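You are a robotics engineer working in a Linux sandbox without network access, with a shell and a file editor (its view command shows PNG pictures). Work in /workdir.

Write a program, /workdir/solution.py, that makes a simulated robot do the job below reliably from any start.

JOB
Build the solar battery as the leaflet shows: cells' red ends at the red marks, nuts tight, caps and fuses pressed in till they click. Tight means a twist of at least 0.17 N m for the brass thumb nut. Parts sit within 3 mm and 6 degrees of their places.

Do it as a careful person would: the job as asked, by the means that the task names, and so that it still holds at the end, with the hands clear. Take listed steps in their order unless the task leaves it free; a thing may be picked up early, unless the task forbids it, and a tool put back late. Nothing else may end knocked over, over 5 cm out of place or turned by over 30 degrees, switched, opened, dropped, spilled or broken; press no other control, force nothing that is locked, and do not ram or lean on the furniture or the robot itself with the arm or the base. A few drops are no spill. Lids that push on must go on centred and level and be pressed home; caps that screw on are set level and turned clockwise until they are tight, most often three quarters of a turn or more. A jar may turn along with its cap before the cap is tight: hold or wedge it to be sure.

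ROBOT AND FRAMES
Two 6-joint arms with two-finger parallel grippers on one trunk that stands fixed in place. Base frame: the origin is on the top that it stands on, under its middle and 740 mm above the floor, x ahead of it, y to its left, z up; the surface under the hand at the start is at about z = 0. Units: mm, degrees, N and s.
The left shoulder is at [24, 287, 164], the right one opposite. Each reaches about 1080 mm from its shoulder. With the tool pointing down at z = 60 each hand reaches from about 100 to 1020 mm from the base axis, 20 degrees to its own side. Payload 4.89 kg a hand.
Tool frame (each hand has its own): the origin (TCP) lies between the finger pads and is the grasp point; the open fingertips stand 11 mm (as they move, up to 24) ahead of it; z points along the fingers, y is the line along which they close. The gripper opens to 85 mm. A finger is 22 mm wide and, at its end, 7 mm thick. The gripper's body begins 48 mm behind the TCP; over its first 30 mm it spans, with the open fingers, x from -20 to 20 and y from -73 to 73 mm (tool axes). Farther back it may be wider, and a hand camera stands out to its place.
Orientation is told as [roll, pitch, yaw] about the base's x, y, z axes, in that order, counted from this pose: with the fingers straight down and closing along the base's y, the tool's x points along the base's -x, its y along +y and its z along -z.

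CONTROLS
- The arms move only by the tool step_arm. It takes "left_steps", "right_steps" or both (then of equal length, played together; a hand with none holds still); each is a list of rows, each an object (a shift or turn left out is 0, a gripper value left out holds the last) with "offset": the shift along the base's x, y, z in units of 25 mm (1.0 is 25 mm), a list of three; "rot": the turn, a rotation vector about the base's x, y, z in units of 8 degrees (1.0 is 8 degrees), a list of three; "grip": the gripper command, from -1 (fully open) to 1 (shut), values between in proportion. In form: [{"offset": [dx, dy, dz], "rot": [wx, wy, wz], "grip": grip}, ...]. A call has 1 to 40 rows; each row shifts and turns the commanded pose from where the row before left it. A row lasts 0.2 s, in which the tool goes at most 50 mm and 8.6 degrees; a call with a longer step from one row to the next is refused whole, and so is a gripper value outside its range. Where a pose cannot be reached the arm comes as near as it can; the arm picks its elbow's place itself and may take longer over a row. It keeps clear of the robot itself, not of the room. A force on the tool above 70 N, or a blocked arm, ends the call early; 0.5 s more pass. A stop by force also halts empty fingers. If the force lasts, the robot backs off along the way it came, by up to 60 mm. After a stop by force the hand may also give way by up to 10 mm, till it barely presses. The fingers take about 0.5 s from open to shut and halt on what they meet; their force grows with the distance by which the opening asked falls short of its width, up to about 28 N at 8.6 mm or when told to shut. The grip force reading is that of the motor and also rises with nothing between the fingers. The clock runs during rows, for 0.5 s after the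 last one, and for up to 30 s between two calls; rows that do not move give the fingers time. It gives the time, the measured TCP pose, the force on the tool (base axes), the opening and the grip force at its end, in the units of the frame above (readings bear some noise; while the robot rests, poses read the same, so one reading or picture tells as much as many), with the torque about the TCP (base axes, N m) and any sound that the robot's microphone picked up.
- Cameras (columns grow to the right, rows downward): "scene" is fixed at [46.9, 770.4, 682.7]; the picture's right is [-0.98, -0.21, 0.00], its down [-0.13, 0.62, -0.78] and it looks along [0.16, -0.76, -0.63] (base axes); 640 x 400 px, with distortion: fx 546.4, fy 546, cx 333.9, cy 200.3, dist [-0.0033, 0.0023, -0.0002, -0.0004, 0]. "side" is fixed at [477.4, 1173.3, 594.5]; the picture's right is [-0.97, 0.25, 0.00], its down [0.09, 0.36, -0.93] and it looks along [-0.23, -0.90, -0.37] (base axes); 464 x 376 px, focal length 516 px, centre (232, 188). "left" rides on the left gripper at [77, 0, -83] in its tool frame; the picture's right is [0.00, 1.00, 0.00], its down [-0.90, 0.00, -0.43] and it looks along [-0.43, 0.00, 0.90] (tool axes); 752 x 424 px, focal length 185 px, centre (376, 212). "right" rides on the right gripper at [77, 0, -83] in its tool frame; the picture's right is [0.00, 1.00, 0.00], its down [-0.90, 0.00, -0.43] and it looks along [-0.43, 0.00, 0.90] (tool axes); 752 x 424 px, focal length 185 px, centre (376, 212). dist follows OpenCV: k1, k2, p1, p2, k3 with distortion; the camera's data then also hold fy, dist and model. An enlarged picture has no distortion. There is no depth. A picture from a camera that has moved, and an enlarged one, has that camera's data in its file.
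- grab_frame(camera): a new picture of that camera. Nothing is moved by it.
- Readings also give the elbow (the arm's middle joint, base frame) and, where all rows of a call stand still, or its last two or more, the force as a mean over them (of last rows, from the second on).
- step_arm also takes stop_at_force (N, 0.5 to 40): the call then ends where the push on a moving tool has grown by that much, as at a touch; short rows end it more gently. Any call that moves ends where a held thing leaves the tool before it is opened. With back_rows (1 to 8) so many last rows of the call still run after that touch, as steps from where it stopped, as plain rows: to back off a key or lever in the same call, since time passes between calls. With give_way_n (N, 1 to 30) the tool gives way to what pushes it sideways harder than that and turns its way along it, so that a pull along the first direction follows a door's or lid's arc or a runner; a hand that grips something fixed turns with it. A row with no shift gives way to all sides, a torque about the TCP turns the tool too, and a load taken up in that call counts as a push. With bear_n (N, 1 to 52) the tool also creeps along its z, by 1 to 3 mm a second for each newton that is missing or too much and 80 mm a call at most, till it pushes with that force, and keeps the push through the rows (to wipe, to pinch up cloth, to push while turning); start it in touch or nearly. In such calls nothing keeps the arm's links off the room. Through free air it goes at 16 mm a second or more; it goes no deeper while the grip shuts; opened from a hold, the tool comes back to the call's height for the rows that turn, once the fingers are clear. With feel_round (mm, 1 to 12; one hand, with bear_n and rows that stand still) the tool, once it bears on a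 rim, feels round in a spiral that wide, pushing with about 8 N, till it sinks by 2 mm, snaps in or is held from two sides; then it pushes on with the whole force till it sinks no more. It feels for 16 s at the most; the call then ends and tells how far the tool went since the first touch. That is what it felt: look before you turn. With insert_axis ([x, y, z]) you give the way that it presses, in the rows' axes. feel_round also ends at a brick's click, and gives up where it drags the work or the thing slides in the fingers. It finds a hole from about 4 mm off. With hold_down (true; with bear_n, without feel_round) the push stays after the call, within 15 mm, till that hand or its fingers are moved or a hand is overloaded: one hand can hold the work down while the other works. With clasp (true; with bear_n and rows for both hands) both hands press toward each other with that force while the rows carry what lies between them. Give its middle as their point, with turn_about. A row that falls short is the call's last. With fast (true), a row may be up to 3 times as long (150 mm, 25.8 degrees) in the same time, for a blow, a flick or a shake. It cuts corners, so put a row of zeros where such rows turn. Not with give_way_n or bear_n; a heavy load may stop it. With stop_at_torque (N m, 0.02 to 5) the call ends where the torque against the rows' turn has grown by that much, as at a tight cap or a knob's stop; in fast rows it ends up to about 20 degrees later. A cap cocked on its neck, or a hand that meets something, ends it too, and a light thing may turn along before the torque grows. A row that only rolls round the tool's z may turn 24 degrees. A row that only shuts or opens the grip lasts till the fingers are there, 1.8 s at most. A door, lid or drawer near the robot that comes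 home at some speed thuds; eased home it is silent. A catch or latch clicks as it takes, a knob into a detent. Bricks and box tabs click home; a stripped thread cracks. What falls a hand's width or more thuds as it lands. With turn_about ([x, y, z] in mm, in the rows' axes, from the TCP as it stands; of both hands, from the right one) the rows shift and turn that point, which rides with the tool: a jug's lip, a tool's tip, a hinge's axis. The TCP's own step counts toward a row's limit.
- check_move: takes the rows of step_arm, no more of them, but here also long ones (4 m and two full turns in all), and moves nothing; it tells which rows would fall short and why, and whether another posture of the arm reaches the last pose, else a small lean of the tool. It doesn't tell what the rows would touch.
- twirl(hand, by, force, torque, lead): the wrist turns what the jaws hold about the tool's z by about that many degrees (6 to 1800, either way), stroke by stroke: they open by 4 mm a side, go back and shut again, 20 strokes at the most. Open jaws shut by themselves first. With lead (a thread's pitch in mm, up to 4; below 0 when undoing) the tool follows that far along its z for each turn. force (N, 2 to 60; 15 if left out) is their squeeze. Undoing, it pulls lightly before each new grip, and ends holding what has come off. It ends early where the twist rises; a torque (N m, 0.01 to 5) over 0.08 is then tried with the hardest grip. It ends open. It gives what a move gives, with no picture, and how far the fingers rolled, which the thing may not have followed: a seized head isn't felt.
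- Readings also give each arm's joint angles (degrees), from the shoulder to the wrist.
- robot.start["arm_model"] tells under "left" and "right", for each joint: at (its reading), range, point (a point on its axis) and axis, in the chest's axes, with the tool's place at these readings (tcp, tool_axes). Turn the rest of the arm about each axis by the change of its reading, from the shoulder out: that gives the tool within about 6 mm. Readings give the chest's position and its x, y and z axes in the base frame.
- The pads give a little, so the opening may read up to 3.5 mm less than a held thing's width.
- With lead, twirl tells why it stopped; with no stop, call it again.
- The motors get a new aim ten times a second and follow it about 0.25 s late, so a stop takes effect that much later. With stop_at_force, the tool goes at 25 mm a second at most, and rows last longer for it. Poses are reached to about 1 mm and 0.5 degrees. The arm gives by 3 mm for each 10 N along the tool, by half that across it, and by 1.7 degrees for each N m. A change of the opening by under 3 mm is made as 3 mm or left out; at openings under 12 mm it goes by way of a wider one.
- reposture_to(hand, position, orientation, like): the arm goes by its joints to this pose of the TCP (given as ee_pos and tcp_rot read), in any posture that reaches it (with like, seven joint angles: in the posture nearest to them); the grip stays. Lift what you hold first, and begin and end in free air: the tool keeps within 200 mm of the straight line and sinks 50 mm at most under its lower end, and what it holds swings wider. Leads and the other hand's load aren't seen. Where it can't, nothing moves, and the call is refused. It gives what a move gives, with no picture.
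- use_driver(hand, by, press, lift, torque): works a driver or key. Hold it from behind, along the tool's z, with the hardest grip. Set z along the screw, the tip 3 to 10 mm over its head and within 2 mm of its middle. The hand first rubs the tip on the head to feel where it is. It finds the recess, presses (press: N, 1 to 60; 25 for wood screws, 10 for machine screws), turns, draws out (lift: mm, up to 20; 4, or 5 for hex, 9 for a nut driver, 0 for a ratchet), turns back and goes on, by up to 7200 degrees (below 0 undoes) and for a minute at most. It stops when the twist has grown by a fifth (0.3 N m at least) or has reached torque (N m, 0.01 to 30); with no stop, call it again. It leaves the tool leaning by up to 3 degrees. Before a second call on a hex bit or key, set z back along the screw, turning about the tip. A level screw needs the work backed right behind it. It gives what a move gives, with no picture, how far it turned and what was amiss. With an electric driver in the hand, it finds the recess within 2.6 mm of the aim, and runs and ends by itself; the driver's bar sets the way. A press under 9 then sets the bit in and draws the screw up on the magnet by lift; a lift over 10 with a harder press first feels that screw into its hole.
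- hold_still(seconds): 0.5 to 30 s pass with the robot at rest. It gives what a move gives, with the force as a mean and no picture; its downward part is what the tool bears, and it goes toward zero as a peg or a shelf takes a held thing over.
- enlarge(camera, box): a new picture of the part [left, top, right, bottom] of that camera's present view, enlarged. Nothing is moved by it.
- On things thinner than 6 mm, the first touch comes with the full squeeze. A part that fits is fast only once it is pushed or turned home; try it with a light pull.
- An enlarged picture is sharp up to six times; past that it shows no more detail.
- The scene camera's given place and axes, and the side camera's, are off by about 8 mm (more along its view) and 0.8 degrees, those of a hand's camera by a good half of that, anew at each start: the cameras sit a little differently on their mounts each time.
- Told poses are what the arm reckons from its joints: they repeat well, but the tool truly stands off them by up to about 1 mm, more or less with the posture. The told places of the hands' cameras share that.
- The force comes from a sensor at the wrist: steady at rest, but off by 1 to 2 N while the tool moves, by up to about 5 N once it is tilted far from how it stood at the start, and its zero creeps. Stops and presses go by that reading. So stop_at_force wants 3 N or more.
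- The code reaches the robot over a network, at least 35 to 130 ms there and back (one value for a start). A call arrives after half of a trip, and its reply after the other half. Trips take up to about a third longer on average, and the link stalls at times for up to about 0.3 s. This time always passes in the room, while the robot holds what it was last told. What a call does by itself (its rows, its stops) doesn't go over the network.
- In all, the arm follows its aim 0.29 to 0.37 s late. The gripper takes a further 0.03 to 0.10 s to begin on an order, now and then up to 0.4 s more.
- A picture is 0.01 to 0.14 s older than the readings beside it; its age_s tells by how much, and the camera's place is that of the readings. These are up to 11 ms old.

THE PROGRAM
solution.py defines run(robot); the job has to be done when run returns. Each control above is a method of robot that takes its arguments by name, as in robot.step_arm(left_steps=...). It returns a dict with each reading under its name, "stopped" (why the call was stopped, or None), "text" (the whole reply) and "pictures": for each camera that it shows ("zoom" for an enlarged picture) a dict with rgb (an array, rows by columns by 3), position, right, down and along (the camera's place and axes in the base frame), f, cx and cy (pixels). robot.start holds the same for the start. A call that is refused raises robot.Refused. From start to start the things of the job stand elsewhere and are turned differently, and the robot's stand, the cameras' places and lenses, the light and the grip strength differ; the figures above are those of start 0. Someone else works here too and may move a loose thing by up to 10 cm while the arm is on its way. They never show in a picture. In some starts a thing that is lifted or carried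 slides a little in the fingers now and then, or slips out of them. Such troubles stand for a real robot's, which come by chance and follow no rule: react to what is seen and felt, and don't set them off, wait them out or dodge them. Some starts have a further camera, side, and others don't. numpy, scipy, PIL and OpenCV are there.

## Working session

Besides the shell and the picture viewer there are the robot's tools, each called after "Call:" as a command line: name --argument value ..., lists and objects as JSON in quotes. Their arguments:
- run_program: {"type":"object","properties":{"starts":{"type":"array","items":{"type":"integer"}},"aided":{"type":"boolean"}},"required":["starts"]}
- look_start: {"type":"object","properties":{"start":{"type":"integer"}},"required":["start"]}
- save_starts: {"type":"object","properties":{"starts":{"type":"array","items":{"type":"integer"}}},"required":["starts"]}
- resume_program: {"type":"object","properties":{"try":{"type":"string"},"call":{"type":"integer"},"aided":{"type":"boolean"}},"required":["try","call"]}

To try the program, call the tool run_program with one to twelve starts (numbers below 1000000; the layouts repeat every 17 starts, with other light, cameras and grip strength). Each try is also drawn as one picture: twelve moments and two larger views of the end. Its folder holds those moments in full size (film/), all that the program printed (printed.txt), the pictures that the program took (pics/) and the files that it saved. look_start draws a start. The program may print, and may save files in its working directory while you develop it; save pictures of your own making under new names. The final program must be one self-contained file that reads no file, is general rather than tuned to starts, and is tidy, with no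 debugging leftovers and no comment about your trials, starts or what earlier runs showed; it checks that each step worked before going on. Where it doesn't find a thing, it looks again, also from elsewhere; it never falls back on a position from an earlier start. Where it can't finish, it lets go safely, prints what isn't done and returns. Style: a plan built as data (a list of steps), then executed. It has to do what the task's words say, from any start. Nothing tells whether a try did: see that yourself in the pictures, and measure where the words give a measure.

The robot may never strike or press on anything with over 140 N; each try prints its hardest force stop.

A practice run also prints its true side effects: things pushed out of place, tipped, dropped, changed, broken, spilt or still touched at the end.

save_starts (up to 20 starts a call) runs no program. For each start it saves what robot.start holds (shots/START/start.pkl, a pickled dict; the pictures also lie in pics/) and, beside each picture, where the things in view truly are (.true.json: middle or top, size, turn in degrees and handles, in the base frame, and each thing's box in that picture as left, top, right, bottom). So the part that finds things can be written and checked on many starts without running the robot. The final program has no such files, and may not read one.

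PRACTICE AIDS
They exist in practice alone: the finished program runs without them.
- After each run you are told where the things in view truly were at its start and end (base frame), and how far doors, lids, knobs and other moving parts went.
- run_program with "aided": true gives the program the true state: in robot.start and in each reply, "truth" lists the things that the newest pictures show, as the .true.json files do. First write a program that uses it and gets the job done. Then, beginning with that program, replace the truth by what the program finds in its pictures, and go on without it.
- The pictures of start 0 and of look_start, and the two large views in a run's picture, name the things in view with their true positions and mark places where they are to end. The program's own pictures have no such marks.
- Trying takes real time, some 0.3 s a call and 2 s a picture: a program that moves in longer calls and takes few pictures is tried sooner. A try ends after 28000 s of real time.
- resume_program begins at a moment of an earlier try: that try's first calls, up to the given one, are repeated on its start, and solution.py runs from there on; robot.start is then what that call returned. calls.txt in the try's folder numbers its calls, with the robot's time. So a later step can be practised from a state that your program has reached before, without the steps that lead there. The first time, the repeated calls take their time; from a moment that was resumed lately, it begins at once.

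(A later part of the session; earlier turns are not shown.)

```bash
cd /workdir/dev; sed -n 1,330p src/30_vision.py
```

```text
# ---------------------------------------------------------------- seeing

# For each colour, one or two ranges of hue, saturation and brightness (its logarithm, against the table's).
EVERY = (-999, 999)
COLOURS = {
    "any": [(EVERY, EVERY, EVERY)],
    "clear": [(EVERY, (-1, 0.45), EVERY)],
    "steel": [(EVERY, (-1, 0.35), EVERY)],
    "grey": [(EVERY, (-1, 0.3), EVERY)],
    "white": [(EVERY, (-1, 0.26), (0.42, 9))],
    "black": [((-80, 25), (0.05, 0.3), (-9, 0.0)), (EVERY, (-1, 0.4), (-9, -0.45))],
    "red": [((-18, 15), (0.5, 9), EVERY)],
    "orange": [((17, 39), (0.72, 9), EVERY)],
    "copper": [((17, 39), (0.68, 9), EVERY), ((22, 60), (0.12, 1), (0.88, 9))],
    "brass": [((38, 64), (0.68, 1.9), EVERY), ((44, 70), (0.25, 1), (0.85, 9))],
    "yellow": [((41, 66), (0.95, 9), EVERY), ((36, 60), (0.45, 1.2), (0.62, 9))],
    "green": [((62, 165), (0.3, 9), EVERY), ((55, 165), (0.12, 1), (0.25, 9))],
    "blue": [((-170, -115), (0.35, 9), EVERY), ((-170, -55), (0.13, 1), EVERY)],
    "wood": [((20, 42), (0.3, 0.66), (0, 0.95))],
    "paper": [((-90, 45), (0.04, 0.3), (0.1, 9)), (EVERY, (-1, 0.26), (0.42, 9))],
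    "table": [(EVERY, (-1, 0.09), (-0.5, 0.35))],
}
COLOUR_NUMBER = {name: number for number, name in enumerate(COLOURS)}
COLOUR_RANGES = np.array([(ranges * 2)[:2] for ranges in COLOURS.values()], np.float32)
TELLING = COLOUR_NUMBER["white"]
NOTHING = -1
LIKELY, SURE, PLAIN = 0.27, 0.45, 0.66


def camera_frame(picture):
    return pose(picture["position"], np.array([picture["right"], picture["down"], picture["along"]]).T)


def cast(solids, origins, rays):
    """For rays in the solids' frame: how far each goes to the first solid, and that solid's number."""
    rays = np.where(abs(rays) < 1e-6, 1e-6, rays).astype(np.float32)
    (dx, dy, dz), (ox, oy, oz) = np.moveaxis(rays, -1, 0), np.moveaxis(origins.astype(np.float32), -1, 0)
    per_x, per_y, per_z, per_flat = 1 / dx, 1 / dy, 1 / dz, 1 / (dx * dx + dy * dy)
    distance, number = np.full(dx.shape, np.inf, np.float32), np.full(dx.shape, NOTHING)
    for index, solid in enumerate(solids):
        (cx, cy, cz), (hx, hy, hz) = solid.centre.tolist(), solid.half.tolist()
        x, y, z = cx - ox, cy - oy, cz - oz
        if solid.round:
            middle = (x * dx + y * dy) * per_flat
            inside = (hx * hx - (x * dy - y * dx) ** 2 * per_flat) * per_flat
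            chord = np.copysign(np.sqrt(abs(inside)), inside)
            near, far = middle - chord, middle + chord
        else:
            at_x, at_y, span_x, span_y = x * per_x, y * per_y, hx * abs(per_x), hy * abs(per_y)
            near, far = np.maximum(at_x - span_x, at_y - span_y), np.minimum(at_x + span_x, at_y + span_y)
        at_z, span_z = z * per_z, hz * abs(per_z)
        near, far = np.maximum(near, at_z - span_z), np.minimum(far, at_z + span_z)
        hit = (near < far) & (near > 0) & (near < distance)
        distance[hit], number[hit] = near[hit], index
    return distance, number


def first_hits(things, eye, rays):
    """For rays from the eye: the distance, the thing's number, the solid's number and the colour of what they meet."""
    distance = np.full(len(rays), np.inf)
    owner, solid, colour = np.full((3, len(rays)), NOTHING)
    for index, thing in enumerate(things):
        offset = thing.centre - eye
        near = np.flatnonzero(offset @ offset - (rays @ offset) ** 2 < thing.part.radius ** 2)
        if len(near):
            reach, number = cast(thing.part.solids, apply(inverse(thing.pose), eye), rays[near] @ thing.pose[:3, :3])
            hit = reach < distance[near]
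            near, number = near[hit], number[hit]
            distance[near], owner[near], solid[near] = reach[hit], index, number
            colour[near] = np.array([COLOUR_NUMBER[each.colour] for each in thing.part.solids])[number]
    return distance, owner, solid, colour


def solid_edges(solid, eye, spacing):
    """Points and directions along a solid's edges and, for a cylinder, along its outline as seen from the eye."""
    def stations(half):
        count = int(np.clip(2 * half / spacing, 2 + 2 * (half > 6), 14))
        return (np.arange(count) + 0.5) * 2 / count - 1

    levels = (np.sign(solid.centre[2]),) if solid.half[2] < PAINT else (1, -1)
    if solid.round:
        spin = np.linspace(0, 2 * np.pi, int(np.clip(2 * np.pi * solid.half[0] / spacing, 8, 24)), endpoint=False)
        edges = [(np.c_[np.cos(spin), np.sin(spin), 0 * spin + z], np.c_[-np.sin(spin), np.cos(spin), 0 * spin])
                 for z in levels]
        away = (eye - solid.centre)[:2]
        bearing, graze = np.arctan2(away[1], away[0]), np.arccos(min(1, solid.half[0] / norm(away)))
        lines = [(2, (np.cos(bearing + side), np.sin(bearing + side), 0)) for side in (-graze, graze)]
    else:
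        edges = []
        lines = [(axis, side * (Y, X)[axis] + z * Z) for axis in (0, 1) for side in (-1, 1) for z in levels]
        lines += [(2, (x, y, 0)) for x in (-1, 1) for y in (-1, 1)]
    for axis, middle in lines:
        if solid.half[axis] > 1.5:
            along, direction = stations(solid.half[axis]), np.eye(3)[axis]
            edges.append((middle + np.outer(along, direction), np.tile(direction, (len(along), 1))))
    return solid.centre + solid.half * np.vstack([each[0] for each in edges]), np.vstack([each[1] for each in edges])


class View:
    """A picture of a hand's camera, with the pose that the hand had."""

    def __init__(self, arm, picture):
        self.arm, self.tool, self.rgb = arm, arm.pose, picture["rgb"]
        self.focal, self.middle = picture["f"], np.array([picture["cx"], picture["cy"]]) - 0.5
        self.size = np.array(self.rgb.shape[1::-1])
        self.hand = Thing(gripper(round(arm.width)), self.tool)
        self.maps = {}

    @property
    def frame(self):
        return self.tool @ self.arm.mount

    @property
    def eye(self):
        return self.frame[:3, 3]

    def project(self, points):
        local = apply(inverse(self.frame), points)
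        return self.middle + self.focal * local[..., :2] / np.maximum(local[..., 2:], 1e-3)

    def rays(self, pixels):
        flat = (pixels - self.middle) / self.focal
        return unit(np.concatenate([flat, np.ones_like(flat[..., :1])], -1)) @ self.frame[:3, :3].T

    def on_level(self, pixels, height):
        rays = self.rays(pixels)
        return self.eye + rays * (height - self.eye[2]) / np.minimum(rays[..., 2:], -0.05)

    def scale(self, points):
        """Pixels to the millimetre at the points."""
        return self.focal / np.maximum(apply(inverse(self.frame), points)[..., 2], 1)

    def contains(self, pixels, margin=0):
        return ((pixels >= margin) & (pixels <= self.size - 1 - margin)).all(-1)

    def sample(self, pixels):
        """The colours at a two-dimensional array of pixels."""
        return cv2.remap(self.rgb, pixels.astype(np.float32), None, cv2.INTER_LINEAR,
                         borderMode=cv2.BORDER_REPLICATE).astype(np.float32)

    def tones(self, rgb):
        """Hue, saturation and brightness of colours, with the camera's cast and gain taken out."""
        red, green, blue = np.moveaxis(np.log((rgb + 6) / (self.arm.table_colour + 6)), -1, 0)
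        a, b = red - (green + blue) / 2, 0.866 * (green - blue)
        return np.stack([np.degrees(np.arctan2(b, a)), np.hypot(a, b), np.maximum(np.maximum(red, green), blue)], -1)

    def colour_map(self, colour):
        """The likeness to a colour, from 0 to 255, at half the picture's size."""
        if colour not in self.maps:
            tones = self.tones(cv2.pyrDown(self.rgb).astype(np.float32))
            self.maps[colour] = np.uint8(255 * likeness(tones, COLOUR_NUMBER[colour]))
        return self.maps[colour]

    def likeness_at(self, points, colour):
        """The likeness to a colour at a two-dimensional array of points; 0 beyond the picture."""
        return cv2.remap(self.colour_map(colour), np.float32(self.project(points) / 2), None, cv2.INTER_LINEAR) / 255

    def blobs(self, colour):
        """The middle pixel and the area in square millimetres of each patch of a colour."""
        mask = cv2.morphologyEx(np.uint8(self.colour_map(colour) > 127), cv2.MORPH_OPEN, np.ones((2, 2)))
        _, _, stats, middles = cv2.connectedComponentsWithStats(mask, connectivity=4)
        pixels = 2 * middles[1:] - 1
        return zip(pixels, 4 * stats[1:, cv2.CC_STAT_AREA] / self.scale(self.on_level(pixels, 20)) ** 2)


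def likeness(tones, colour):
    """From 0 to 1: how well the tones suit the colour (a number, or an array of numbers)."""
    best = 0
    for ranges in np.moveaxis(COLOUR_RANGES[colour], -3, 0):
        match = 1
        for index, softness in enumerate((8, 0.08, 0.16)):
            outside = np.maximum(ranges[..., index, 0] - tones[..., index], tones[..., index] - ranges[..., index, 1])
            match = match * np.clip(0.5 - outside / softness, 0, 1)
        best = np.maximum(best, match)
    return best


class Outline:
    """The edges that a view should show of a group of things, kept in the frame of the group's first thing."""

    def __init__(self, view, group, others):
        self.view = view
        eye, scene = view.eye, group + others + [view.hand]
        points, directions, owners = [], [], []
        for index, thing in enumerate(group):
            local_eye, spacing = apply(inverse(thing.pose), eye), np.clip(max(each.part.radius for each in group) / 12, 2.2, 8)
            for number, solid in enumerate(thing.part.solids):
                on, along = solid_edges(solid, local_eye, spacing)
                points.append(apply(thing.pose, on))
                directions.append(along @ thing.pose[:3, :3].T)
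                owners.append(np.tile([index, number], (len(on), 1)))
        points, directions, owners = np.vstack(points), np.vstack(directions), np.vstack(owners)
        keep = view.contains(view.project(points), 3) & (norm(np.cross(directions, unit(points - eye))) > 0.25)
        points, directions, owners = points[keep], directions[keep], owners[keep]
        across = unit(np.cross(directions, points - eye))
        sides = np.array([unit(points + side * across - eye) for side in (-0.5, 0.5)])
        depth, owner, solid, colour = (each.reshape(2, -1) for each in first_hits(scene, eye, sides.reshape(-1, 3)))
        depth = depth - norm(points - eye)
        own = (owner == owners[:, 0]) & (solid == owners[:, 1]) & (abs(depth) < 3)
        step = (depth > 3).any(0) | (colour[0] != colour[1])
        crease = own.all(0) & (abs(depth.sum(0)) > 0.4)
        keep = own.any(0) & (depth > -3).all(0) & (step | crease) & (owner < len(scene) - 1).all(0)
        bevels = np.array([group[index].part.solids[number].bevel for index, number in owners])
        axes = np.array([thing.pose[:3, :3] for thing in group])[owners[:, 0]]
        inward = across * (own[1] * 1 - own[0])[:, None] * (abs(across[:, None] @ axes).sum(-1) - 1)
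        points = points + bevels[:, None] * inward
        back = inverse(group[0].pose)
        self.points, self.directions = apply(back, points[keep]), directions[keep] @ back[:3, :3].T
        self.colours = colour[:, keep]
        self.weights = np.where(step & (colour[0] != colour[1]), 1, np.where(own.all(0) & (bevels > 0), 0.1, 0.4))[keep]

    def measure(self, frame, reach):
        """Looks up to reach mm to either side of each edge for the picture's edge."""
        view = self.view
        points, directions = apply(frame, self.points), self.directions @ frame[:3, :3].T
        pixels = view.project(points)
        along = unit(view.project(points + 0.5 * directions) - pixels)
        across = along[:, ::-1] * [1, -1]
        across *= np.sign(np.sum(across * (view.project(points + np.cross(directions, unit(points - view.eye))) - pixels), 1))[:, None]
        span = max(reach * np.median(view.scale(points)), 2.0)
        pitch = max(0.5, span / 12)
        lag = max(1, round(1.5 / pitch))
        count = int(span / pitch) + 1
        offsets = np.arange(-count - 2 * lag, count + 2 * lag + 1) * pitch
        line = pixels[:, None] + offsets[:, None] * across[:, None]
        rgb = sum(view.sample(line + side * along[:, None]) for side in (-2.4, -1.2, 0, 1.2, 2.4)) / 5
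        level = np.log(rgb + 25)
        contrast = norm(level[:, 3 * lag:-lag] - level[:, lag:-3 * lag])
        tones = view.tones(rgb)
        fits = []
        for side, part in enumerate((tones[:, :-4 * lag], tones[:, 4 * lag:])):
            mine, other = self.colours[side], self.colours[1 - side]
            foreign = (mine == NOTHING) & (other >= TELLING)
            fit = likeness(part, np.where(foreign, other, np.maximum(mine, 0))[:, None])
            fits.append(np.where(foreign[:, None], 1 - 0.7 * fit, fit))
        offsets = offsets[2 * lag:-2 * lag]
        merit = np.sqrt(contrast) * (0.25 + fits[0] * fits[1]) * np.exp(-0.5 * (offsets / span) ** 2)
        peak = (contrast[:, 1:-1] >= contrast[:, :-2]) & (contrast[:, 1:-1] > contrast[:, 2:])
        best, row = (merit[:, 1:-1] * peak).argmax(1) + 1, np.arange(len(points))
        before, top, after = (contrast[row, best + each] for each in (-1, 0, 1))
        offset = offsets[best] + pitch * np.clip(0.5 * (before - after) / np.minimum(before + after - 2 * top, -1e-6), -1, 1)
        self.found = pixels + offset[:, None] * across
        self.strength = np.clip((top - 0.04) / 0.08, 0, 1) * peak[row, best - 1] * view.contains(self.found, 2)
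        self.agreement = (fits[0] * fits[1])[row, best]

    def misses(self, frame):
        """How far each edge lies from the plane through the eye and its picture; also the points and planes."""
        points, directions = apply(frame, self.points), self.directions @ frame[:3, :3].T
        planes = unit(np.cross(directions, self.view.rays(self.found)))
        return np.sum(planes * (points - self.view.eye), 1), points, planes

    def equations(self, frame, tolerance):
        """Weighted rows of the least squares for a step of the group and a step of the camera on the tool."""
        misses, points, planes = self.misses(frame)
        weights = self.weights * self.strength * (0.3 + 0.7 * self.agreement) / (1 + (misses / tolerance) ** 2)
        noise = np.hypot(0.2, 0.4 / np.median(self.view.scale(points)))
        weights = np.sqrt(weights * min(1, 60 / len(points))) / noise
        back, degree = self.view.tool[:3, :3], np.radians(1)
        rows = np.c_[planes, degree * np.cross(points - frame[:3, 3], planes), -planes @ back,
                     degree * np.cross(planes, points - self.view.eye) @ back]
        return rows * weights[:, None], -misses * weights

    def support(self, frame):
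        """The weight of the edges that the picture bears out, and that of all edges."""
        misses, points, _ = self.misses(frame)
        near = np.exp(-0.5 * (misses / np.hypot(0.6, 0.8 / self.view.scale(points))) ** 2)
        return np.array([np.sum(self.weights * self.strength * near * (0.3 + 0.7 * self.agreement)), self.weights.sum()])


def outlines_of(group, views, others):
    outlines = [Outline(view, group, others) for view in views]
    return [outline for outline in outlines if len(outline.points) >= 12]


def fit(group, views, others, play, reaches=(3, 1.5, 1), axes=np.eye(3)):
    """Moves a rigid group of things onto the views' edges; tells whether the views bear it out there.

    play: by how much the group may be off, as three shifts and three turns along the axes given.
    """
    lead = group[0]
    start, riders = lead.pose, [inverse(lead.pose) @ thing.pose for thing in group]
    stiffness = np.kron(np.eye(2), axes.T) / np.array(play)[:, None]
    for number, reach in enumerate(reaches):
        if number == 0 or reaches[number - 1] > 2:
            outlines = outlines_of(group, views, others)
        if not outlines:
            lead.support = 0.0
            return False
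        for outline in outlines:
            outline.measure(lead.pose, reach)
        for tolerance in (reach / 2, reach / 3, reach / 3):
            rows, wants = zip(*(outline.equations(lead.pose, tolerance) for outline in outlines))
            rows = np.vstack([each[:, :6] for each in rows] + [stiffness])
            wants = np.concatenate(wants + (stiffness @ step_between(lead.pose, start),))
            lead.pose = moved(lead.pose, np.linalg.solve(rows.T @ rows, rows.T @ wants))
        for thing, rider in zip(group[1:], riders[1:]):
            thing.pose = lead.pose @ rider
    borne, lead.weight = sum(outline.support(lead.pose) for outline in outlines)
    lead.support = borne / lead.weight
    return lead.support > SURE


def table_colour(pictures):
    """The most common colour in the pictures."""
    pixels = np.log(np.vstack([cv2.resize(rgb, (94, 53), interpolation=cv2.INTER_AREA).reshape(-1, 3) for rgb in pictures]) + 6.0)
    tones = np.c_[pixels[:, 0] - pixels[:, 1], pixels[:, 2] - pixels[:, 1], pixels[:, 1] / 8]
    seeds = tones[::len(tones) // 150]
    alike = norm(seeds[:, None] - tones[::5]) < 0.035
    return np.float32(np.exp(np.median(pixels[::5][alike[alike.sum(1).argmax()]], 0)) - 6)


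@functools.lru_cache(None)
def skin(part):
    """For each telling colour of a part: points on its bare surface, and their normals scaled by their areas."""
    patches = {}
    for solid in part.solids:
        if COLOUR_NUMBER[solid.colour] < TELLING:
            continue
        pitch = max(2.5, np.sort(solid.half)[1] / 3)
        stations = [(np.arange(count) + 0.5) * 2 / count - 1 for count in np.clip(2 * solid.half // pitch, 1, 50)]
        for axis, side in itertools.product(range(3), (-1, 1)):
            grid = np.array(list(itertools.product(*[[side] if each == axis else stations[each] for each in range(3)])))
            normals = np.tile(side * np.eye(3)[axis] * 4 * solid.half.prod() / solid.half[axis] / len(grid), (len(grid), 1))
            if solid.round and axis == 2:
                grid, normals = grid[norm(grid[:, :2]) < 1], normals[norm(grid[:, :2]) < 1]
            elif solid.round:
                grid[:, :2] = unit(grid[:, :2])
                normals = grid * [1, 1, 0] * norm(normals)[:, None] * np.pi / 4
            points = solid.centre + solid.half * grid
            bare = cast(part.solids, points + unit(normals), -unit(normals))[0] > 1 - PAINT / 2
```

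```bash
cd /workdir/dev; sed -n 330,610p src/30_vision.py; cat src/20_arm.py
```

```text
            bare = cast(part.solids, points + unit(normals), -unit(normals))[0] > 1 - PAINT / 2
            for other in part.solids:
                bare &= (other is solid) | (abs(points + unit(normals) - other.centre) > other.half).any(1)
            patches.setdefault(solid.colour, []).append(np.c_[points, normals][bare])
    return {colour: np.hsplit(np.vstack(each), 2) for colour, each in patches.items()}


SIGHTS = unit(np.array([each for each in itertools.product((-2, -1, 0, 1, 2), repeat=3) if max(map(abs, each)) == 2], float))


@functools.lru_cache(None)
def exposure(part, colour):
    """For each line of sight, which of the part's points of that colour are not hidden by the part itself."""
    points, normals = skin(part)[colour]
    lines = np.broadcast_to(SIGHTS[:, None], (len(SIGHTS), *points.shape))
    return np.isinf(cast(part.solids, points + unit(normals) / 2, lines)[0]) | (SIGHTS @ normals.T <= 0)


def colour_merit(part, poses, views):
    """For each pose: the area that shows the part's colours less the area that doesn't, and the worst colour's share."""
    turned = np.swapaxes(poses[:, :3, :3], 1, 2)
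    areas, matches = np.zeros((2, len(skin(part)), len(poses)))
    for index, (colour, (points, normals)) in enumerate(skin(part).items()):
        points, normals = points @ turned + poses[:, None, :3, 3], normals @ turned
        for view in views:
            sight = (view.eye - points) / 200
            seen = np.maximum(np.sum(normals * sight, -1), 0) / norm(sight) ** 3 * view.contains(view.project(points))
            seen *= exposure(part, colour)[np.argmax((sight[:, :1] @ poses[:, :3, :3])[:, 0] @ SIGHTS.T, 1)]
            areas[index] += seen.sum(1)
            matches[index] += np.sum(seen * view.likeness_at(points, colour), 1)
    shares = np.where(areas >= 0.12 * areas.sum(0), matches / (areas + 1), 1)
    return np.sum(matches - 0.5 * areas, 0), shares.min(0)


def nudged(part, poses, steps):
    """Each pose shifted and turned about the part's middle by its step."""
    middles = apply_each(poses, part.centre[None])[:, 0] + steps[:, :3]
    poses = poses.copy()
    poses[:, :3, :3] = Rotation.from_rotvec(steps[:, 3:], degrees=True).as_matrix() @ poses[:, :3, :3]
    poses[:, :3, 3] = middles - poses[:, :3, :3] @ part.centre
    return poses


def climb(part, start, views, steps, halvings=3):
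    """Improves a pose's colour merit by trying the steps (shift and turn) in blends, and halving them when none helps."""
    blends = np.array(list(itertools.product((0, -1, 1), repeat=len(steps)))) @ steps
    for _ in range(4 * halvings):
        poses = nudged(part, np.tile(start, (len(blends), 1, 1)), blends)
        merit, share = colour_merit(part, poses, views)
        start = poses[merit.argmax()]
        if merit.max() - merit[0] < 0.01 * abs(merit[0]):
            blends, halvings = blends / 2, halvings - 1
            if not halvings:
                break
    return start, merit.max(), share[merit.argmax()]


def resting(part, up):
    """The part's pose when it rests at the origin with that axis up."""
    tipped = turn(np.cross(up, Z), 90) if up[2] == 0 else turn(X, 90 - 90 * up[2])
    return shift(*-apply(tipped, part.centre)[:2], -apply(tipped, part.corners)[:, 2].min()) @ tipped


def strides(part):
    """Steps that suit the part's size: two along the table, one about the vertical and one upward."""
    length = 2.5 + part.radius / 20
    return np.diag([length, length, 3, 0, 0, min(200 / part.radius, 10)])[[0, 1, 5, 2]]


def guesses(part, view, pixel, spot, levels):
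    """Poses in which the part would show the spot of colour at that pixel."""
    for up, level in itertools.product(part.rests, levels):
        rest = shift(z=level) @ resting(part, up)
        on_axis = up[2] != 0 and not spot[:2].any()
        poses = np.array([turn(Z, spin) @ rest for spin in np.arange(0, 360 / part.symmetry if on_axis else 360, 15)])
        spots = poses[:, :3, :3] @ spot + poses[:, :3, 3]
        poses[:, :3, 3] += view.on_level(pixel, spots[0, 2]) - spots
        merit, share = colour_merit(part, poses, [view])
        peaks = np.flatnonzero((merit >= np.roll(merit, 1)) & (merit >= np.roll(merit, -1)) & (share > 0.3))
        for peak in peaks[np.argsort(-merit[peaks])][:4]:
            best, worth, share_there = climb(part, poses[peak], [view], strides(part)[:3], 2)
            if share_there > 0.45 and worth > 0:
                yield best


def inner_points(thing):
    corners = thing.corners
    return (corners[::2] + corners[1::2] + thing.centre) / 3


def hidden(points, arm, tool, others):
    """The share of the points that things or the arm itself hide from its camera when the tool has that pose."""
    eye, links = (tool @ arm.mount)[:3, 3], arm.balls(tool[None])[0, :WRIST.start]
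    rays, middles = unit(points - eye), links[:, :3] - eye
    along = np.clip(rays @ middles.T, 0, norm(points - eye)[:, None])
    behind_arm = (norm(along[..., None] * rays[:, None] - middles) < links[:, 3] - 5).any(1)
    return np.mean(behind_arm | (first_hits(others, eye, rays)[0] < norm(points - eye) - 12))


def best_views(points, views, others, count=3):
    """The views that show the points largest, taken from different places."""
    worth = np.array([view.contains(view.project(points), 4).mean() for view in views])
    for index in np.flatnonzero(worth):
        view = views[index]
        shown = worth[index] * (1 - hidden(points, view.arm, view.tool, others + [view.hand]))
        worth[index] = shown ** 2 * view.scale(points.mean(0))
    chosen = []
    for index in np.argsort(-worth):
        if worth[index] > 0.15 * worth.max() and all(norm(views[index].eye - view.eye) > 30 for view in chosen):
            chosen.append(views[index])
    return chosen[:count]


def standing(thing):
    """How well a fitted thing explains its pictures; upright poses get the benefit of the doubt."""
    return (thing.support - SURE / 2) * thing.weight ** 0.5 * (1.1 - thing.tilt / 900)


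def distinct(part, poses):
    """The poses without those in which the part looks as in an earlier one."""
    kept = []
    for frame in poses:
        spins = frame @ turns_of(part)
        if all(norm(apply(other, part.corners) - corners).max() > 2 + part.radius / 20
               for other in kept for corners in (apply(spin, part.corners) for spin in spins)):
            kept.append(frame)
    return kept


def fills(thing, point):
    local = apply(inverse(thing.pose), point)
    return any((abs(local - solid.centre) < solid.half).all() for solid in thing.part.solids if solid.colour != "clear")


def slanted(part, frame):
    """The pose, and the same tipped a little each way about the part's two level axes."""
    centre = apply(frame, part.centre)
    axes = frame[:3, np.argsort(abs(frame[2, :3]))[:2]].T
    return [frame] + [shift(*centre) @ turn(axis, angle) @ shift(*-centre) @ frame for axis in axes for angle in (-16, 16)]


def doubt(thing, views, others, levels):
    """Marks a fitted thing down for wrong colours, for floating off the levels and for lying inside another."""
    bottom = thing.corners[:, 2].min()
    possible = min(levels) - 7 < bottom < max(levels) + 11 and not any(fills(each, thing.centre) for each in others)
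    thing.support *= possible * min(1, colour_merit(thing.part, thing.pose[None], views)[1][0] / 0.55)
    thing.weight *= np.interp(min(abs(bottom - level) for level in levels), (3, 6), (1, 0.55))


def straightened(thing, views, others):
    """The thing, set upright if it seems to lean a little and the views bear that out nearly as well."""
    if not 1 < thing.tilt < 14:
        return thing
    step = np.r_[0 * X, thing.tilt * unit(np.cross(thing.pose[:3, 2], Z))]
    upright = Thing(thing.part, nudged(thing.part, thing.pose[None], step[None])[0])
    fit([upright], views, others, (2, 2, 2, 0.1, 0.1, 4), (2, 1.5, 1))
    return upright if upright.support > thing.support - 0.07 else thing


def best_fit(part, poses, views, others, tries, levels):
    """The part in the best of the poses that the guesses lead to, or None. It is tried level first, then aslant."""
    best = Thing(part, np.eye(4))
    for freedom, play in ((3, (6, 6, 4, 0.1, 0.1, 8)), (4, (6, 6, 4, 8, 8, 8)))[:len(views)]:
        climbed = sorted((climb(part, each, views, strides(part)[:freedom]) for each in poses), key=lambda each: -each[1])
        poses = distinct(part, [each for each, merit, _ in climbed if merit > 0.5 * max(climbed[0][1], 0)])
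        things = [Thing(part, each) for each in poses[:tries]]
        for thing in things:
            fit([thing], views, others, play, (4, 2.5, 2, 1.5, 1))
            doubt(thing, views, others, levels)
        things.sort(key=standing, reverse=True)
        if things and things[0].support > best.support + 0.07:
            best = things[0]
        if not 0.3 < best.support < 0.8:
            break
        poses = [each for thing in things[:tries // 3] for each in slanted(part, thing.pose)]
    return best if best.support > SURE else None


def levels_behind(view, pixel, others, levels):
    """The heights on which a thing seen at that pixel may rest; none if a known thing accounts for the colour there."""
    ray = view.rays(pixel[None])
    distance, owner, _, colour = (each[0] for each in first_hits(others + [view.hand], view.eye, ray))
    if owner == NOTHING:
        return levels
    point = view.eye + distance * ray
    return () if view.likeness_at(point[None], list(COLOURS)[colour])[0, 0] > 0.2 else (point[0, 2],)


def search(part, views, known, levels, tries=4):
    """Things of that kind in the views, other than the known ones.

    levels(view, pixel): the heights on which a thing seen there may rest; none where nothing is looked for.
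    """
    patches = [(order, -area, view, pixel, spot) for order, (colour, spot) in enumerate(part.spots) for view in views
               for pixel, area in view.blobs(colour)
               if 50 < area < 4 * part.radius ** 2 and levels(view, pixel)]
    found = []
    for _, _, view, pixel, spot in sorted(patches, key=lambda patch: patch[:2]):
        others = known + found
        heights = levels_behind(view, pixel, others, levels(view, pixel))
        if heights:
            poses = list(guesses(part, view, pixel, np.array(spot), heights))
            chosen = poses and best_views(np.vstack([inner_points(Thing(part, each))[::3] for each in poses]), views, others)
            thing = best_fit(part, poses, chosen, others, tries, heights) if chosen else None
            twins = [other for other in found if thing and overlap(thing, other)]
            if thing and all(standing(thing) > standing(twin) for twin in twins):
                found = [other for other in found if other not in twins] + [thing]
    return found


def overlap(a, b):
    """Whether two things would fill the same room."""
    def holds(one, other):
        offset = other.centre - one.centre
        offset[2] -= np.clip(offset[2], -8, 8)
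        return (abs(offset @ one.pose[:3, :3]) < np.ptp(one.part.corners, axis=0) / 2 + 2).all()

    return holds(a, b) or holds(b, a)


def contest(found, challengers):
    """The things found and those of the challengers that explain their place clearly better, in their stead."""
    for thing in challengers:
        rivals = [each for each in found if overlap(each, thing)]
        if all(standing(thing) > 1.15 * standing(each) for each in rivals):
            found = [each for each in found if each not in rivals] + [thing]
    return found


def identify(families, views, known, levels, tries=4):
    """The things in the views, other than the known ones. Within a family, the best fit to a patch of colour wins."""
    found = []
    for family in families:
        rivals = [thing for part in family for thing in search(part, views, known + found, levels, tries)]
        for thing in sorted(rivals, key=standing, reverse=True):
            if not any(overlap(thing, other) for other in found):
                found.append(thing)
    return found


def base_as_seen(view, frame):
    """The base where one view puts it, allowing for a camera that is nearer or farther than told."""
    best = Thing(BASE, frame)
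    for height in (0, -8, 8, -16, 16):
        thing = Thing(BASE, climb(BASE, shift(z=height) @ frame, [view], strides(BASE)[:3])[0])
        fit([thing], [view], [], (8, 8, 6, 1, 1, 3), (6, 4, 3, 1.5))
        best = max(best, thing, key=lambda each: each.support)
        if best.support > 0.75:
            break
    return best


def calibrate(arm, views, base):
    """Corrects the camera's place on the tool so that views from several sides agree on where the base stands.

    Tells whether they do.
    """
    told, level = arm.mount, base.pose
    stiffness = np.diag(1 / np.array([30, 30, 0.5, 0.1, 0.1, 10, 4, 4, 8, 0.5, 0.5, 0.5]))
    singly = {view: base_as_seen(view, base.pose) for view in views}
    frames = {view: thing.pose for view, thing in singly.items() if thing.support > 0.6}
    if len(frames) < min(3, len(views)):
        return False
    for tolerances in ((20, 10, 3, 1), (0.7, 0.4), (0.3, 0.3)):
        outlines = [Outline(view, [Thing(BASE, frame)], []) for view, frame in frames.items()]
        for outline in outlines:
            outline.measure(frames[outline.view], 1.2)
        for tolerance in tolerances:
            rows, wants = zip(*(outline.equations(base.pose, tolerance) for outline in outlines))
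            prior = np.r_[step_between(base.pose, level), step_between(arm.mount, told)]
            rows, wants = np.vstack(rows + (stiffness,)), np.concatenate(wants + (stiffness @ prior,))
            step = np.linalg.solve(rows.T @ rows, rows.T @ wants)
            base.pose, arm.mount = moved(base.pose, step[:6]), moved(arm.mount, step[6:])
        frames = dict.fromkeys(views, base.pose)
    agreed = all(np.divide(*each.support(base.pose)) > max(0.5, singly[each.view].support - 0.15) for each in outlines)
    if agreed and norm(step_between(told, arm.mount) / [24, 24, 32, 3, 3, 3]) < 1:
        return True
    base.pose, arm.mount = level, told
    return False
# ---------------------------------------------------------------- arms

LINK_BALLS = ((3, 72), (3, 70), (8, 70), (2, 62), (7, 52), (3, 55), (2, 55), (3, 50))
HAND_BALLS = np.array([(0, 0, -90, 50), (0, 0, 0, 25), (0, 50, -50, 30), (0, -50, -50, 30), (80, 0, -96, 30)])
BALL_RADII = np.r_[[radius for count, radius in LINK_BALLS for _ in range(count)], HAND_BALLS[:, 3]]
NO_LOAD, LOAD_MARGIN = np.zeros((0, 3)), 22
TRUNK, LIMB, OUTER, WRIST, HAND = slice(0, 14), slice(8, None), slice(18, None), slice(22, 31), slice(27, None)


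def gaps(balls, others):
    """The least distance between two sets of balls, for each pose."""
    mine, theirs = balls[..., :3], others[..., :3]
    apart = np.sqrt(abs(np.sum(mine ** 2, -1)[..., None] + np.sum(theirs ** 2, -1)[..., None, :]
                        - 2 * mine @ np.swapaxes(theirs, -1, -2)))
    return (apart - balls[..., None, 3] - others[..., None, :, 3]).min((-1, -2))


class Arm:
    """One arm: its kinematics in the elbow-up posture, its readings and its moves."""

    def __init__(self, robot, name):
        self.robot, self.name = robot, name
        self.side = 1 if name == "left" else -1
        model, chest = robot.start["arm_model"][name], np.array(robot.start["chest position"])
        joints, across = np.array(model["point"]) + chest, np.array(model["axis"][1])
        flat = joints - np.outer((joints - joints[0]) @ across, across)
        self.root = joints[0]
        self.shoulder_offset = abs((joints[1] - joints[0]) @ across)
        self.wrist_offset = abs((joints[6] - joints[0]) @ across)
        self.upper_arm, self.forearm = norm(flat[3] - flat[1]), norm(flat[4] - flat[3])
        self.wrist_link = abs((joints[6] - joints[5]) @ model["axis"][5])
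        self.tool_length = abs((model["tcp"] + chest - joints[5]) @ model["axis"][6])
        self.reply, self.clicked, self.calibrated = robot.start, False, False
        self.table_colour, self.shunned, self.most_swing = None, [], 160
        self.aim, self.landings, self.load = self.pose, 1, NO_LOAD
        self.mount = inverse(self.pose) @ camera_frame(robot.start["pictures"][name])
        self.focal = robot.start["pictures"][name]["f"]
        self.picture_size = np.array(robot.start["pictures"][name]["rgb"].shape[1::-1])

    def reading(self, key):
        return self.reply[f"{self.name}_{key}"]

    @property
    def pose(self):
        rotation = Rotation.from_euler("xyz", self.reading("tcp_rot"), degrees=True).as_matrix()
        return pose(self.reading("ee_pos"), rotation) @ TOOL_DOWN

    @property
    def width(self):
        return self.reading("gripper_width")

    def is_at(self, tool):
        return norm(step_between(self.aim, tool)) < 5

    def posture(self, tools):
        """For tool poses (n, 4, 4): the angles (swing, pitch, lean, roll), the links' corners and what is in reach."""
        along = tools[:, :3, 2]
        wrist = tools[:, :3, 3] - self.tool_length * along
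        out = wrist - self.root
        radius = norm(out[:, :2])
        swing = np.arctan2(out[:, 1], out[:, 0]) + self.side * np.arcsin(np.minimum(self.wrist_offset / radius, 1))
        ahead = np.c_[np.cos(swing), np.sin(swing), 0 * swing]
        across = np.cross(Z, ahead)
        link = unit(np.cross(along, across))
        pitch = np.arctan2(link[:, 2], np.sum(link * ahead, 1))
        lean = np.arcsin(np.clip(np.sum(along * across, 1), -1, 1))
        back = -tools[:, :3, 0]
        roll = np.arctan2(np.sum(back * np.cross(link, along), 1), np.sum(back * link, 1))
        knuckle = wrist - self.wrist_link * link
        reach, rise = np.sum((knuckle - self.root) * ahead, 1), knuckle[:, 2] - self.root[2]
        span = np.hypot(reach, rise)
        spread = (self.upper_arm ** 2 + span ** 2 - self.forearm ** 2) / (2 * self.upper_arm * span)
        slope = np.arctan2(rise, reach) + np.arccos(np.clip(spread, -1, 1))
        elbow = self.root + self.upper_arm * (np.cos(slope)[:, None] * ahead + np.sin(slope)[:, None] * Z)
        offset = -self.side * across
        corners = np.stack([self.root * [1, 1, 0] + 0 * wrist, self.root + 0 * wrist,
                            self.root + self.shoulder_offset * offset, elbow + self.shoulder_offset * offset, elbow,
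                            knuckle - self.wrist_offset * offset, knuckle, wrist,
                            wrist + (self.tool_length - 110) * along], 1)
        angles = np.degrees(np.c_[swing, pitch, lean, roll])
        in_reach = ((radius > self.wrist_offset + 25) & (span > 155) & (span < self.upper_arm + self.forearm - 12)
                    & (abs(angles) < [160, 80, 70, 166]).all(1) & (self.side * angles[:, 0] < self.most_swing))
        return angles, corners, in_reach

    def balls(self, tools):
        """For each tool pose, balls (middle and radius) that fill the arm and the hand and outline its load."""
        corners = self.posture(tools)[1]
        links = [corners[:, link] + share * (corners[:, link + 1] - corners[:, link])
                 for link, (count, _) in enumerate(LINK_BALLS) for share in np.arange(1, count + 1) / count]
        middles = np.hstack([np.stack(links, 1), apply_each(tools, np.vstack([HAND_BALLS[:, :3], self.load]))])
        return np.dstack([middles, np.tile(np.r_[BALL_RADII, [LOAD_MARGIN] * len(self.load)], (len(tools), 1))])

    def path(self, start, end, count=12):
        """Tool poses from start to end that swing round the arm's axis and keep the wrist within its range."""
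        angles = self.posture(np.array([start, end]))[0]
        places = [apply(turn(Z, -swing), tool[:3, 3] - self.root) for tool, swing in zip((start, end), angles[:, 0])]
        tools = []
        for share in np.linspace(0, 1, count + 1)[1:]:
            swing, pitch, lean, roll = angles[0] + share * (angles[1] - angles[0])
            place = places[0] + share * (places[1] - places[0])
            tools.append(shift(*self.root) @ turn(Z, swing) @ shift(*place)
                         @ turn(Y, -pitch) @ turn(X, lean) @ turn(Z, roll) @ TOOL_DOWN)
        return tools

    def rows(self, tools, pace, twist):
        rows, last = [], self.aim
        for tool in tools:
            step = step_between(last, tool)
            count = max(1, int(np.ceil(max(norm(step[:3]) / pace, norm(step[3:]) / twist))))
            rows += [{"offset": list(step[:3] / count / 25), "rot": list(step[3:] / count / 8)} for _ in range(count)]
            last = tool
        return rows

    def call(self, control, **arguments):
        try:
            self.reply = getattr(self.robot, control)(**arguments)
        except self.robot.Refused as refusal:
            raise Trouble(str(refusal)) from refusal
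        self.clicked |= any(sound in str(self.reply.get("heard")) for sound in ("snap", "click"))

    def step(self, rows, **options):
        self.call("step_arm", **{f"{self.name}_steps": rows}, **options)

    def reaches(self, tools):
        """Asks the robot whether the arm can go through the poses."""
        return "fall short" not in self.robot.check_move(**{f"{self.name}_steps": self.rows(tools, 4000, 360)})["text"]

    def follow(self, tools, pace=45, opening=None, **options):
        """Moves through the poses, pace mm to a row; tells whether the last one was reached without a stop."""
        rows = self.rows(tools, pace, 8.2)
        if opening is not None:
            rows[0]["grip"] = grip_command(opening)
        for first in range(0, len(rows), 40):
            self.step(rows[first:first + 40], **options)
            if self.reply["stopped"] or "out of reach" in self.reply["text"]:
                self.aim, self.landings = self.pose, 1
                if "left the tool" in self.reply["text"]:
                    raise Trouble("what was held has slipped out")
                return False
        miss = step_between(tools[-1], self.pose)
        self.landings = self.landings + 1 if norm(miss[:3]) < 1.5 else 1
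        self.aim = moved(tools[-1], miss / min(self.landings, 4))
        return True

    def move(self, tools, **options):
        if not self.follow(tools, **options):
            raise Trouble(f"the {self.name} hand was stopped on its way")

    def lower(self, tool, force, pace=3):
        """Goes gently to a pose; tells whether it met something before."""
        return not self.follow([tool], pace, stop_at_force=force)

    def bear(self, force, seconds, slide=0 * X, **options):
        """Pushes straight down with that force, shifting by slide meanwhile."""
        count = min(round(5 * seconds), 40)
        self.step([{"offset": list(slide / count / 25)}] * count, bear_n=force, insert_axis=[0, 0, -1], **options)
        self.aim, self.landings = shift(z=-0.45 * max(self.reading("ft_force")[2], 0)) @ self.pose, 0

    def twirl(self, torque, lead):
        """Turns what is between the jaws clockwise for a while; tells whether that torque was reached."""
        self.call("twirl", hand=self.name, by=1080, force=25, torque=torque, lead=lead)
        self.aim, self.landings = self.pose, 0
        if self.reply["stopped"] and "torque" not in self.reply["stopped"]:
            raise Trouble(self.reply["stopped"])
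        return bool(self.reply["stopped"])

    def grip(self, opening):
        self.step([{"grip": grip_command(opening)}])

    def viewpoint(self, target, height, yaw, ahead, aside, tilt=0):
        """The tool pose from which the camera, that high above the target, has it at these bearings."""
        tool = turn(Z, yaw) @ turn(Y, tilt) @ TOOL_DOWN
        ray = apply(tool, (-np.tan(np.radians(ahead)), np.tan(np.radians(aside)), 1))
        return shift(*target + ray * height / ray[2] - apply(tool, self.mount[:3, 3])) @ tool

    def picture(self, points, margin=12):
        """A picture enlarged so far that it just shows the points."""
        local = apply(inverse(self.pose @ self.mount), points)
        pixels = self.picture_size / 2 + self.focal * local[:, :2] / np.maximum(local[:, 2:], 10)
        low, high = np.clip([pixels.min(0), pixels.max(0)], 0, self.picture_size)
        needed = high - low + 2 * margin * self.focal / np.median(local[:, 2])
        half = self.picture_size / 2 * np.clip(max(needed / self.picture_size), 1 / 6, 0.99)
        middle = np.clip((low + high) / 2, half, self.picture_size - half)
        reply = self.robot.enlarge(camera=self.name, box=[round(each) for each in np.r_[middle - half, middle + half]])
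        return View(self, reply["pictures"]["zoom"])


def grip_command(opening):
    return float(np.clip(1 - 2 * opening / 85, -1, 1))
```

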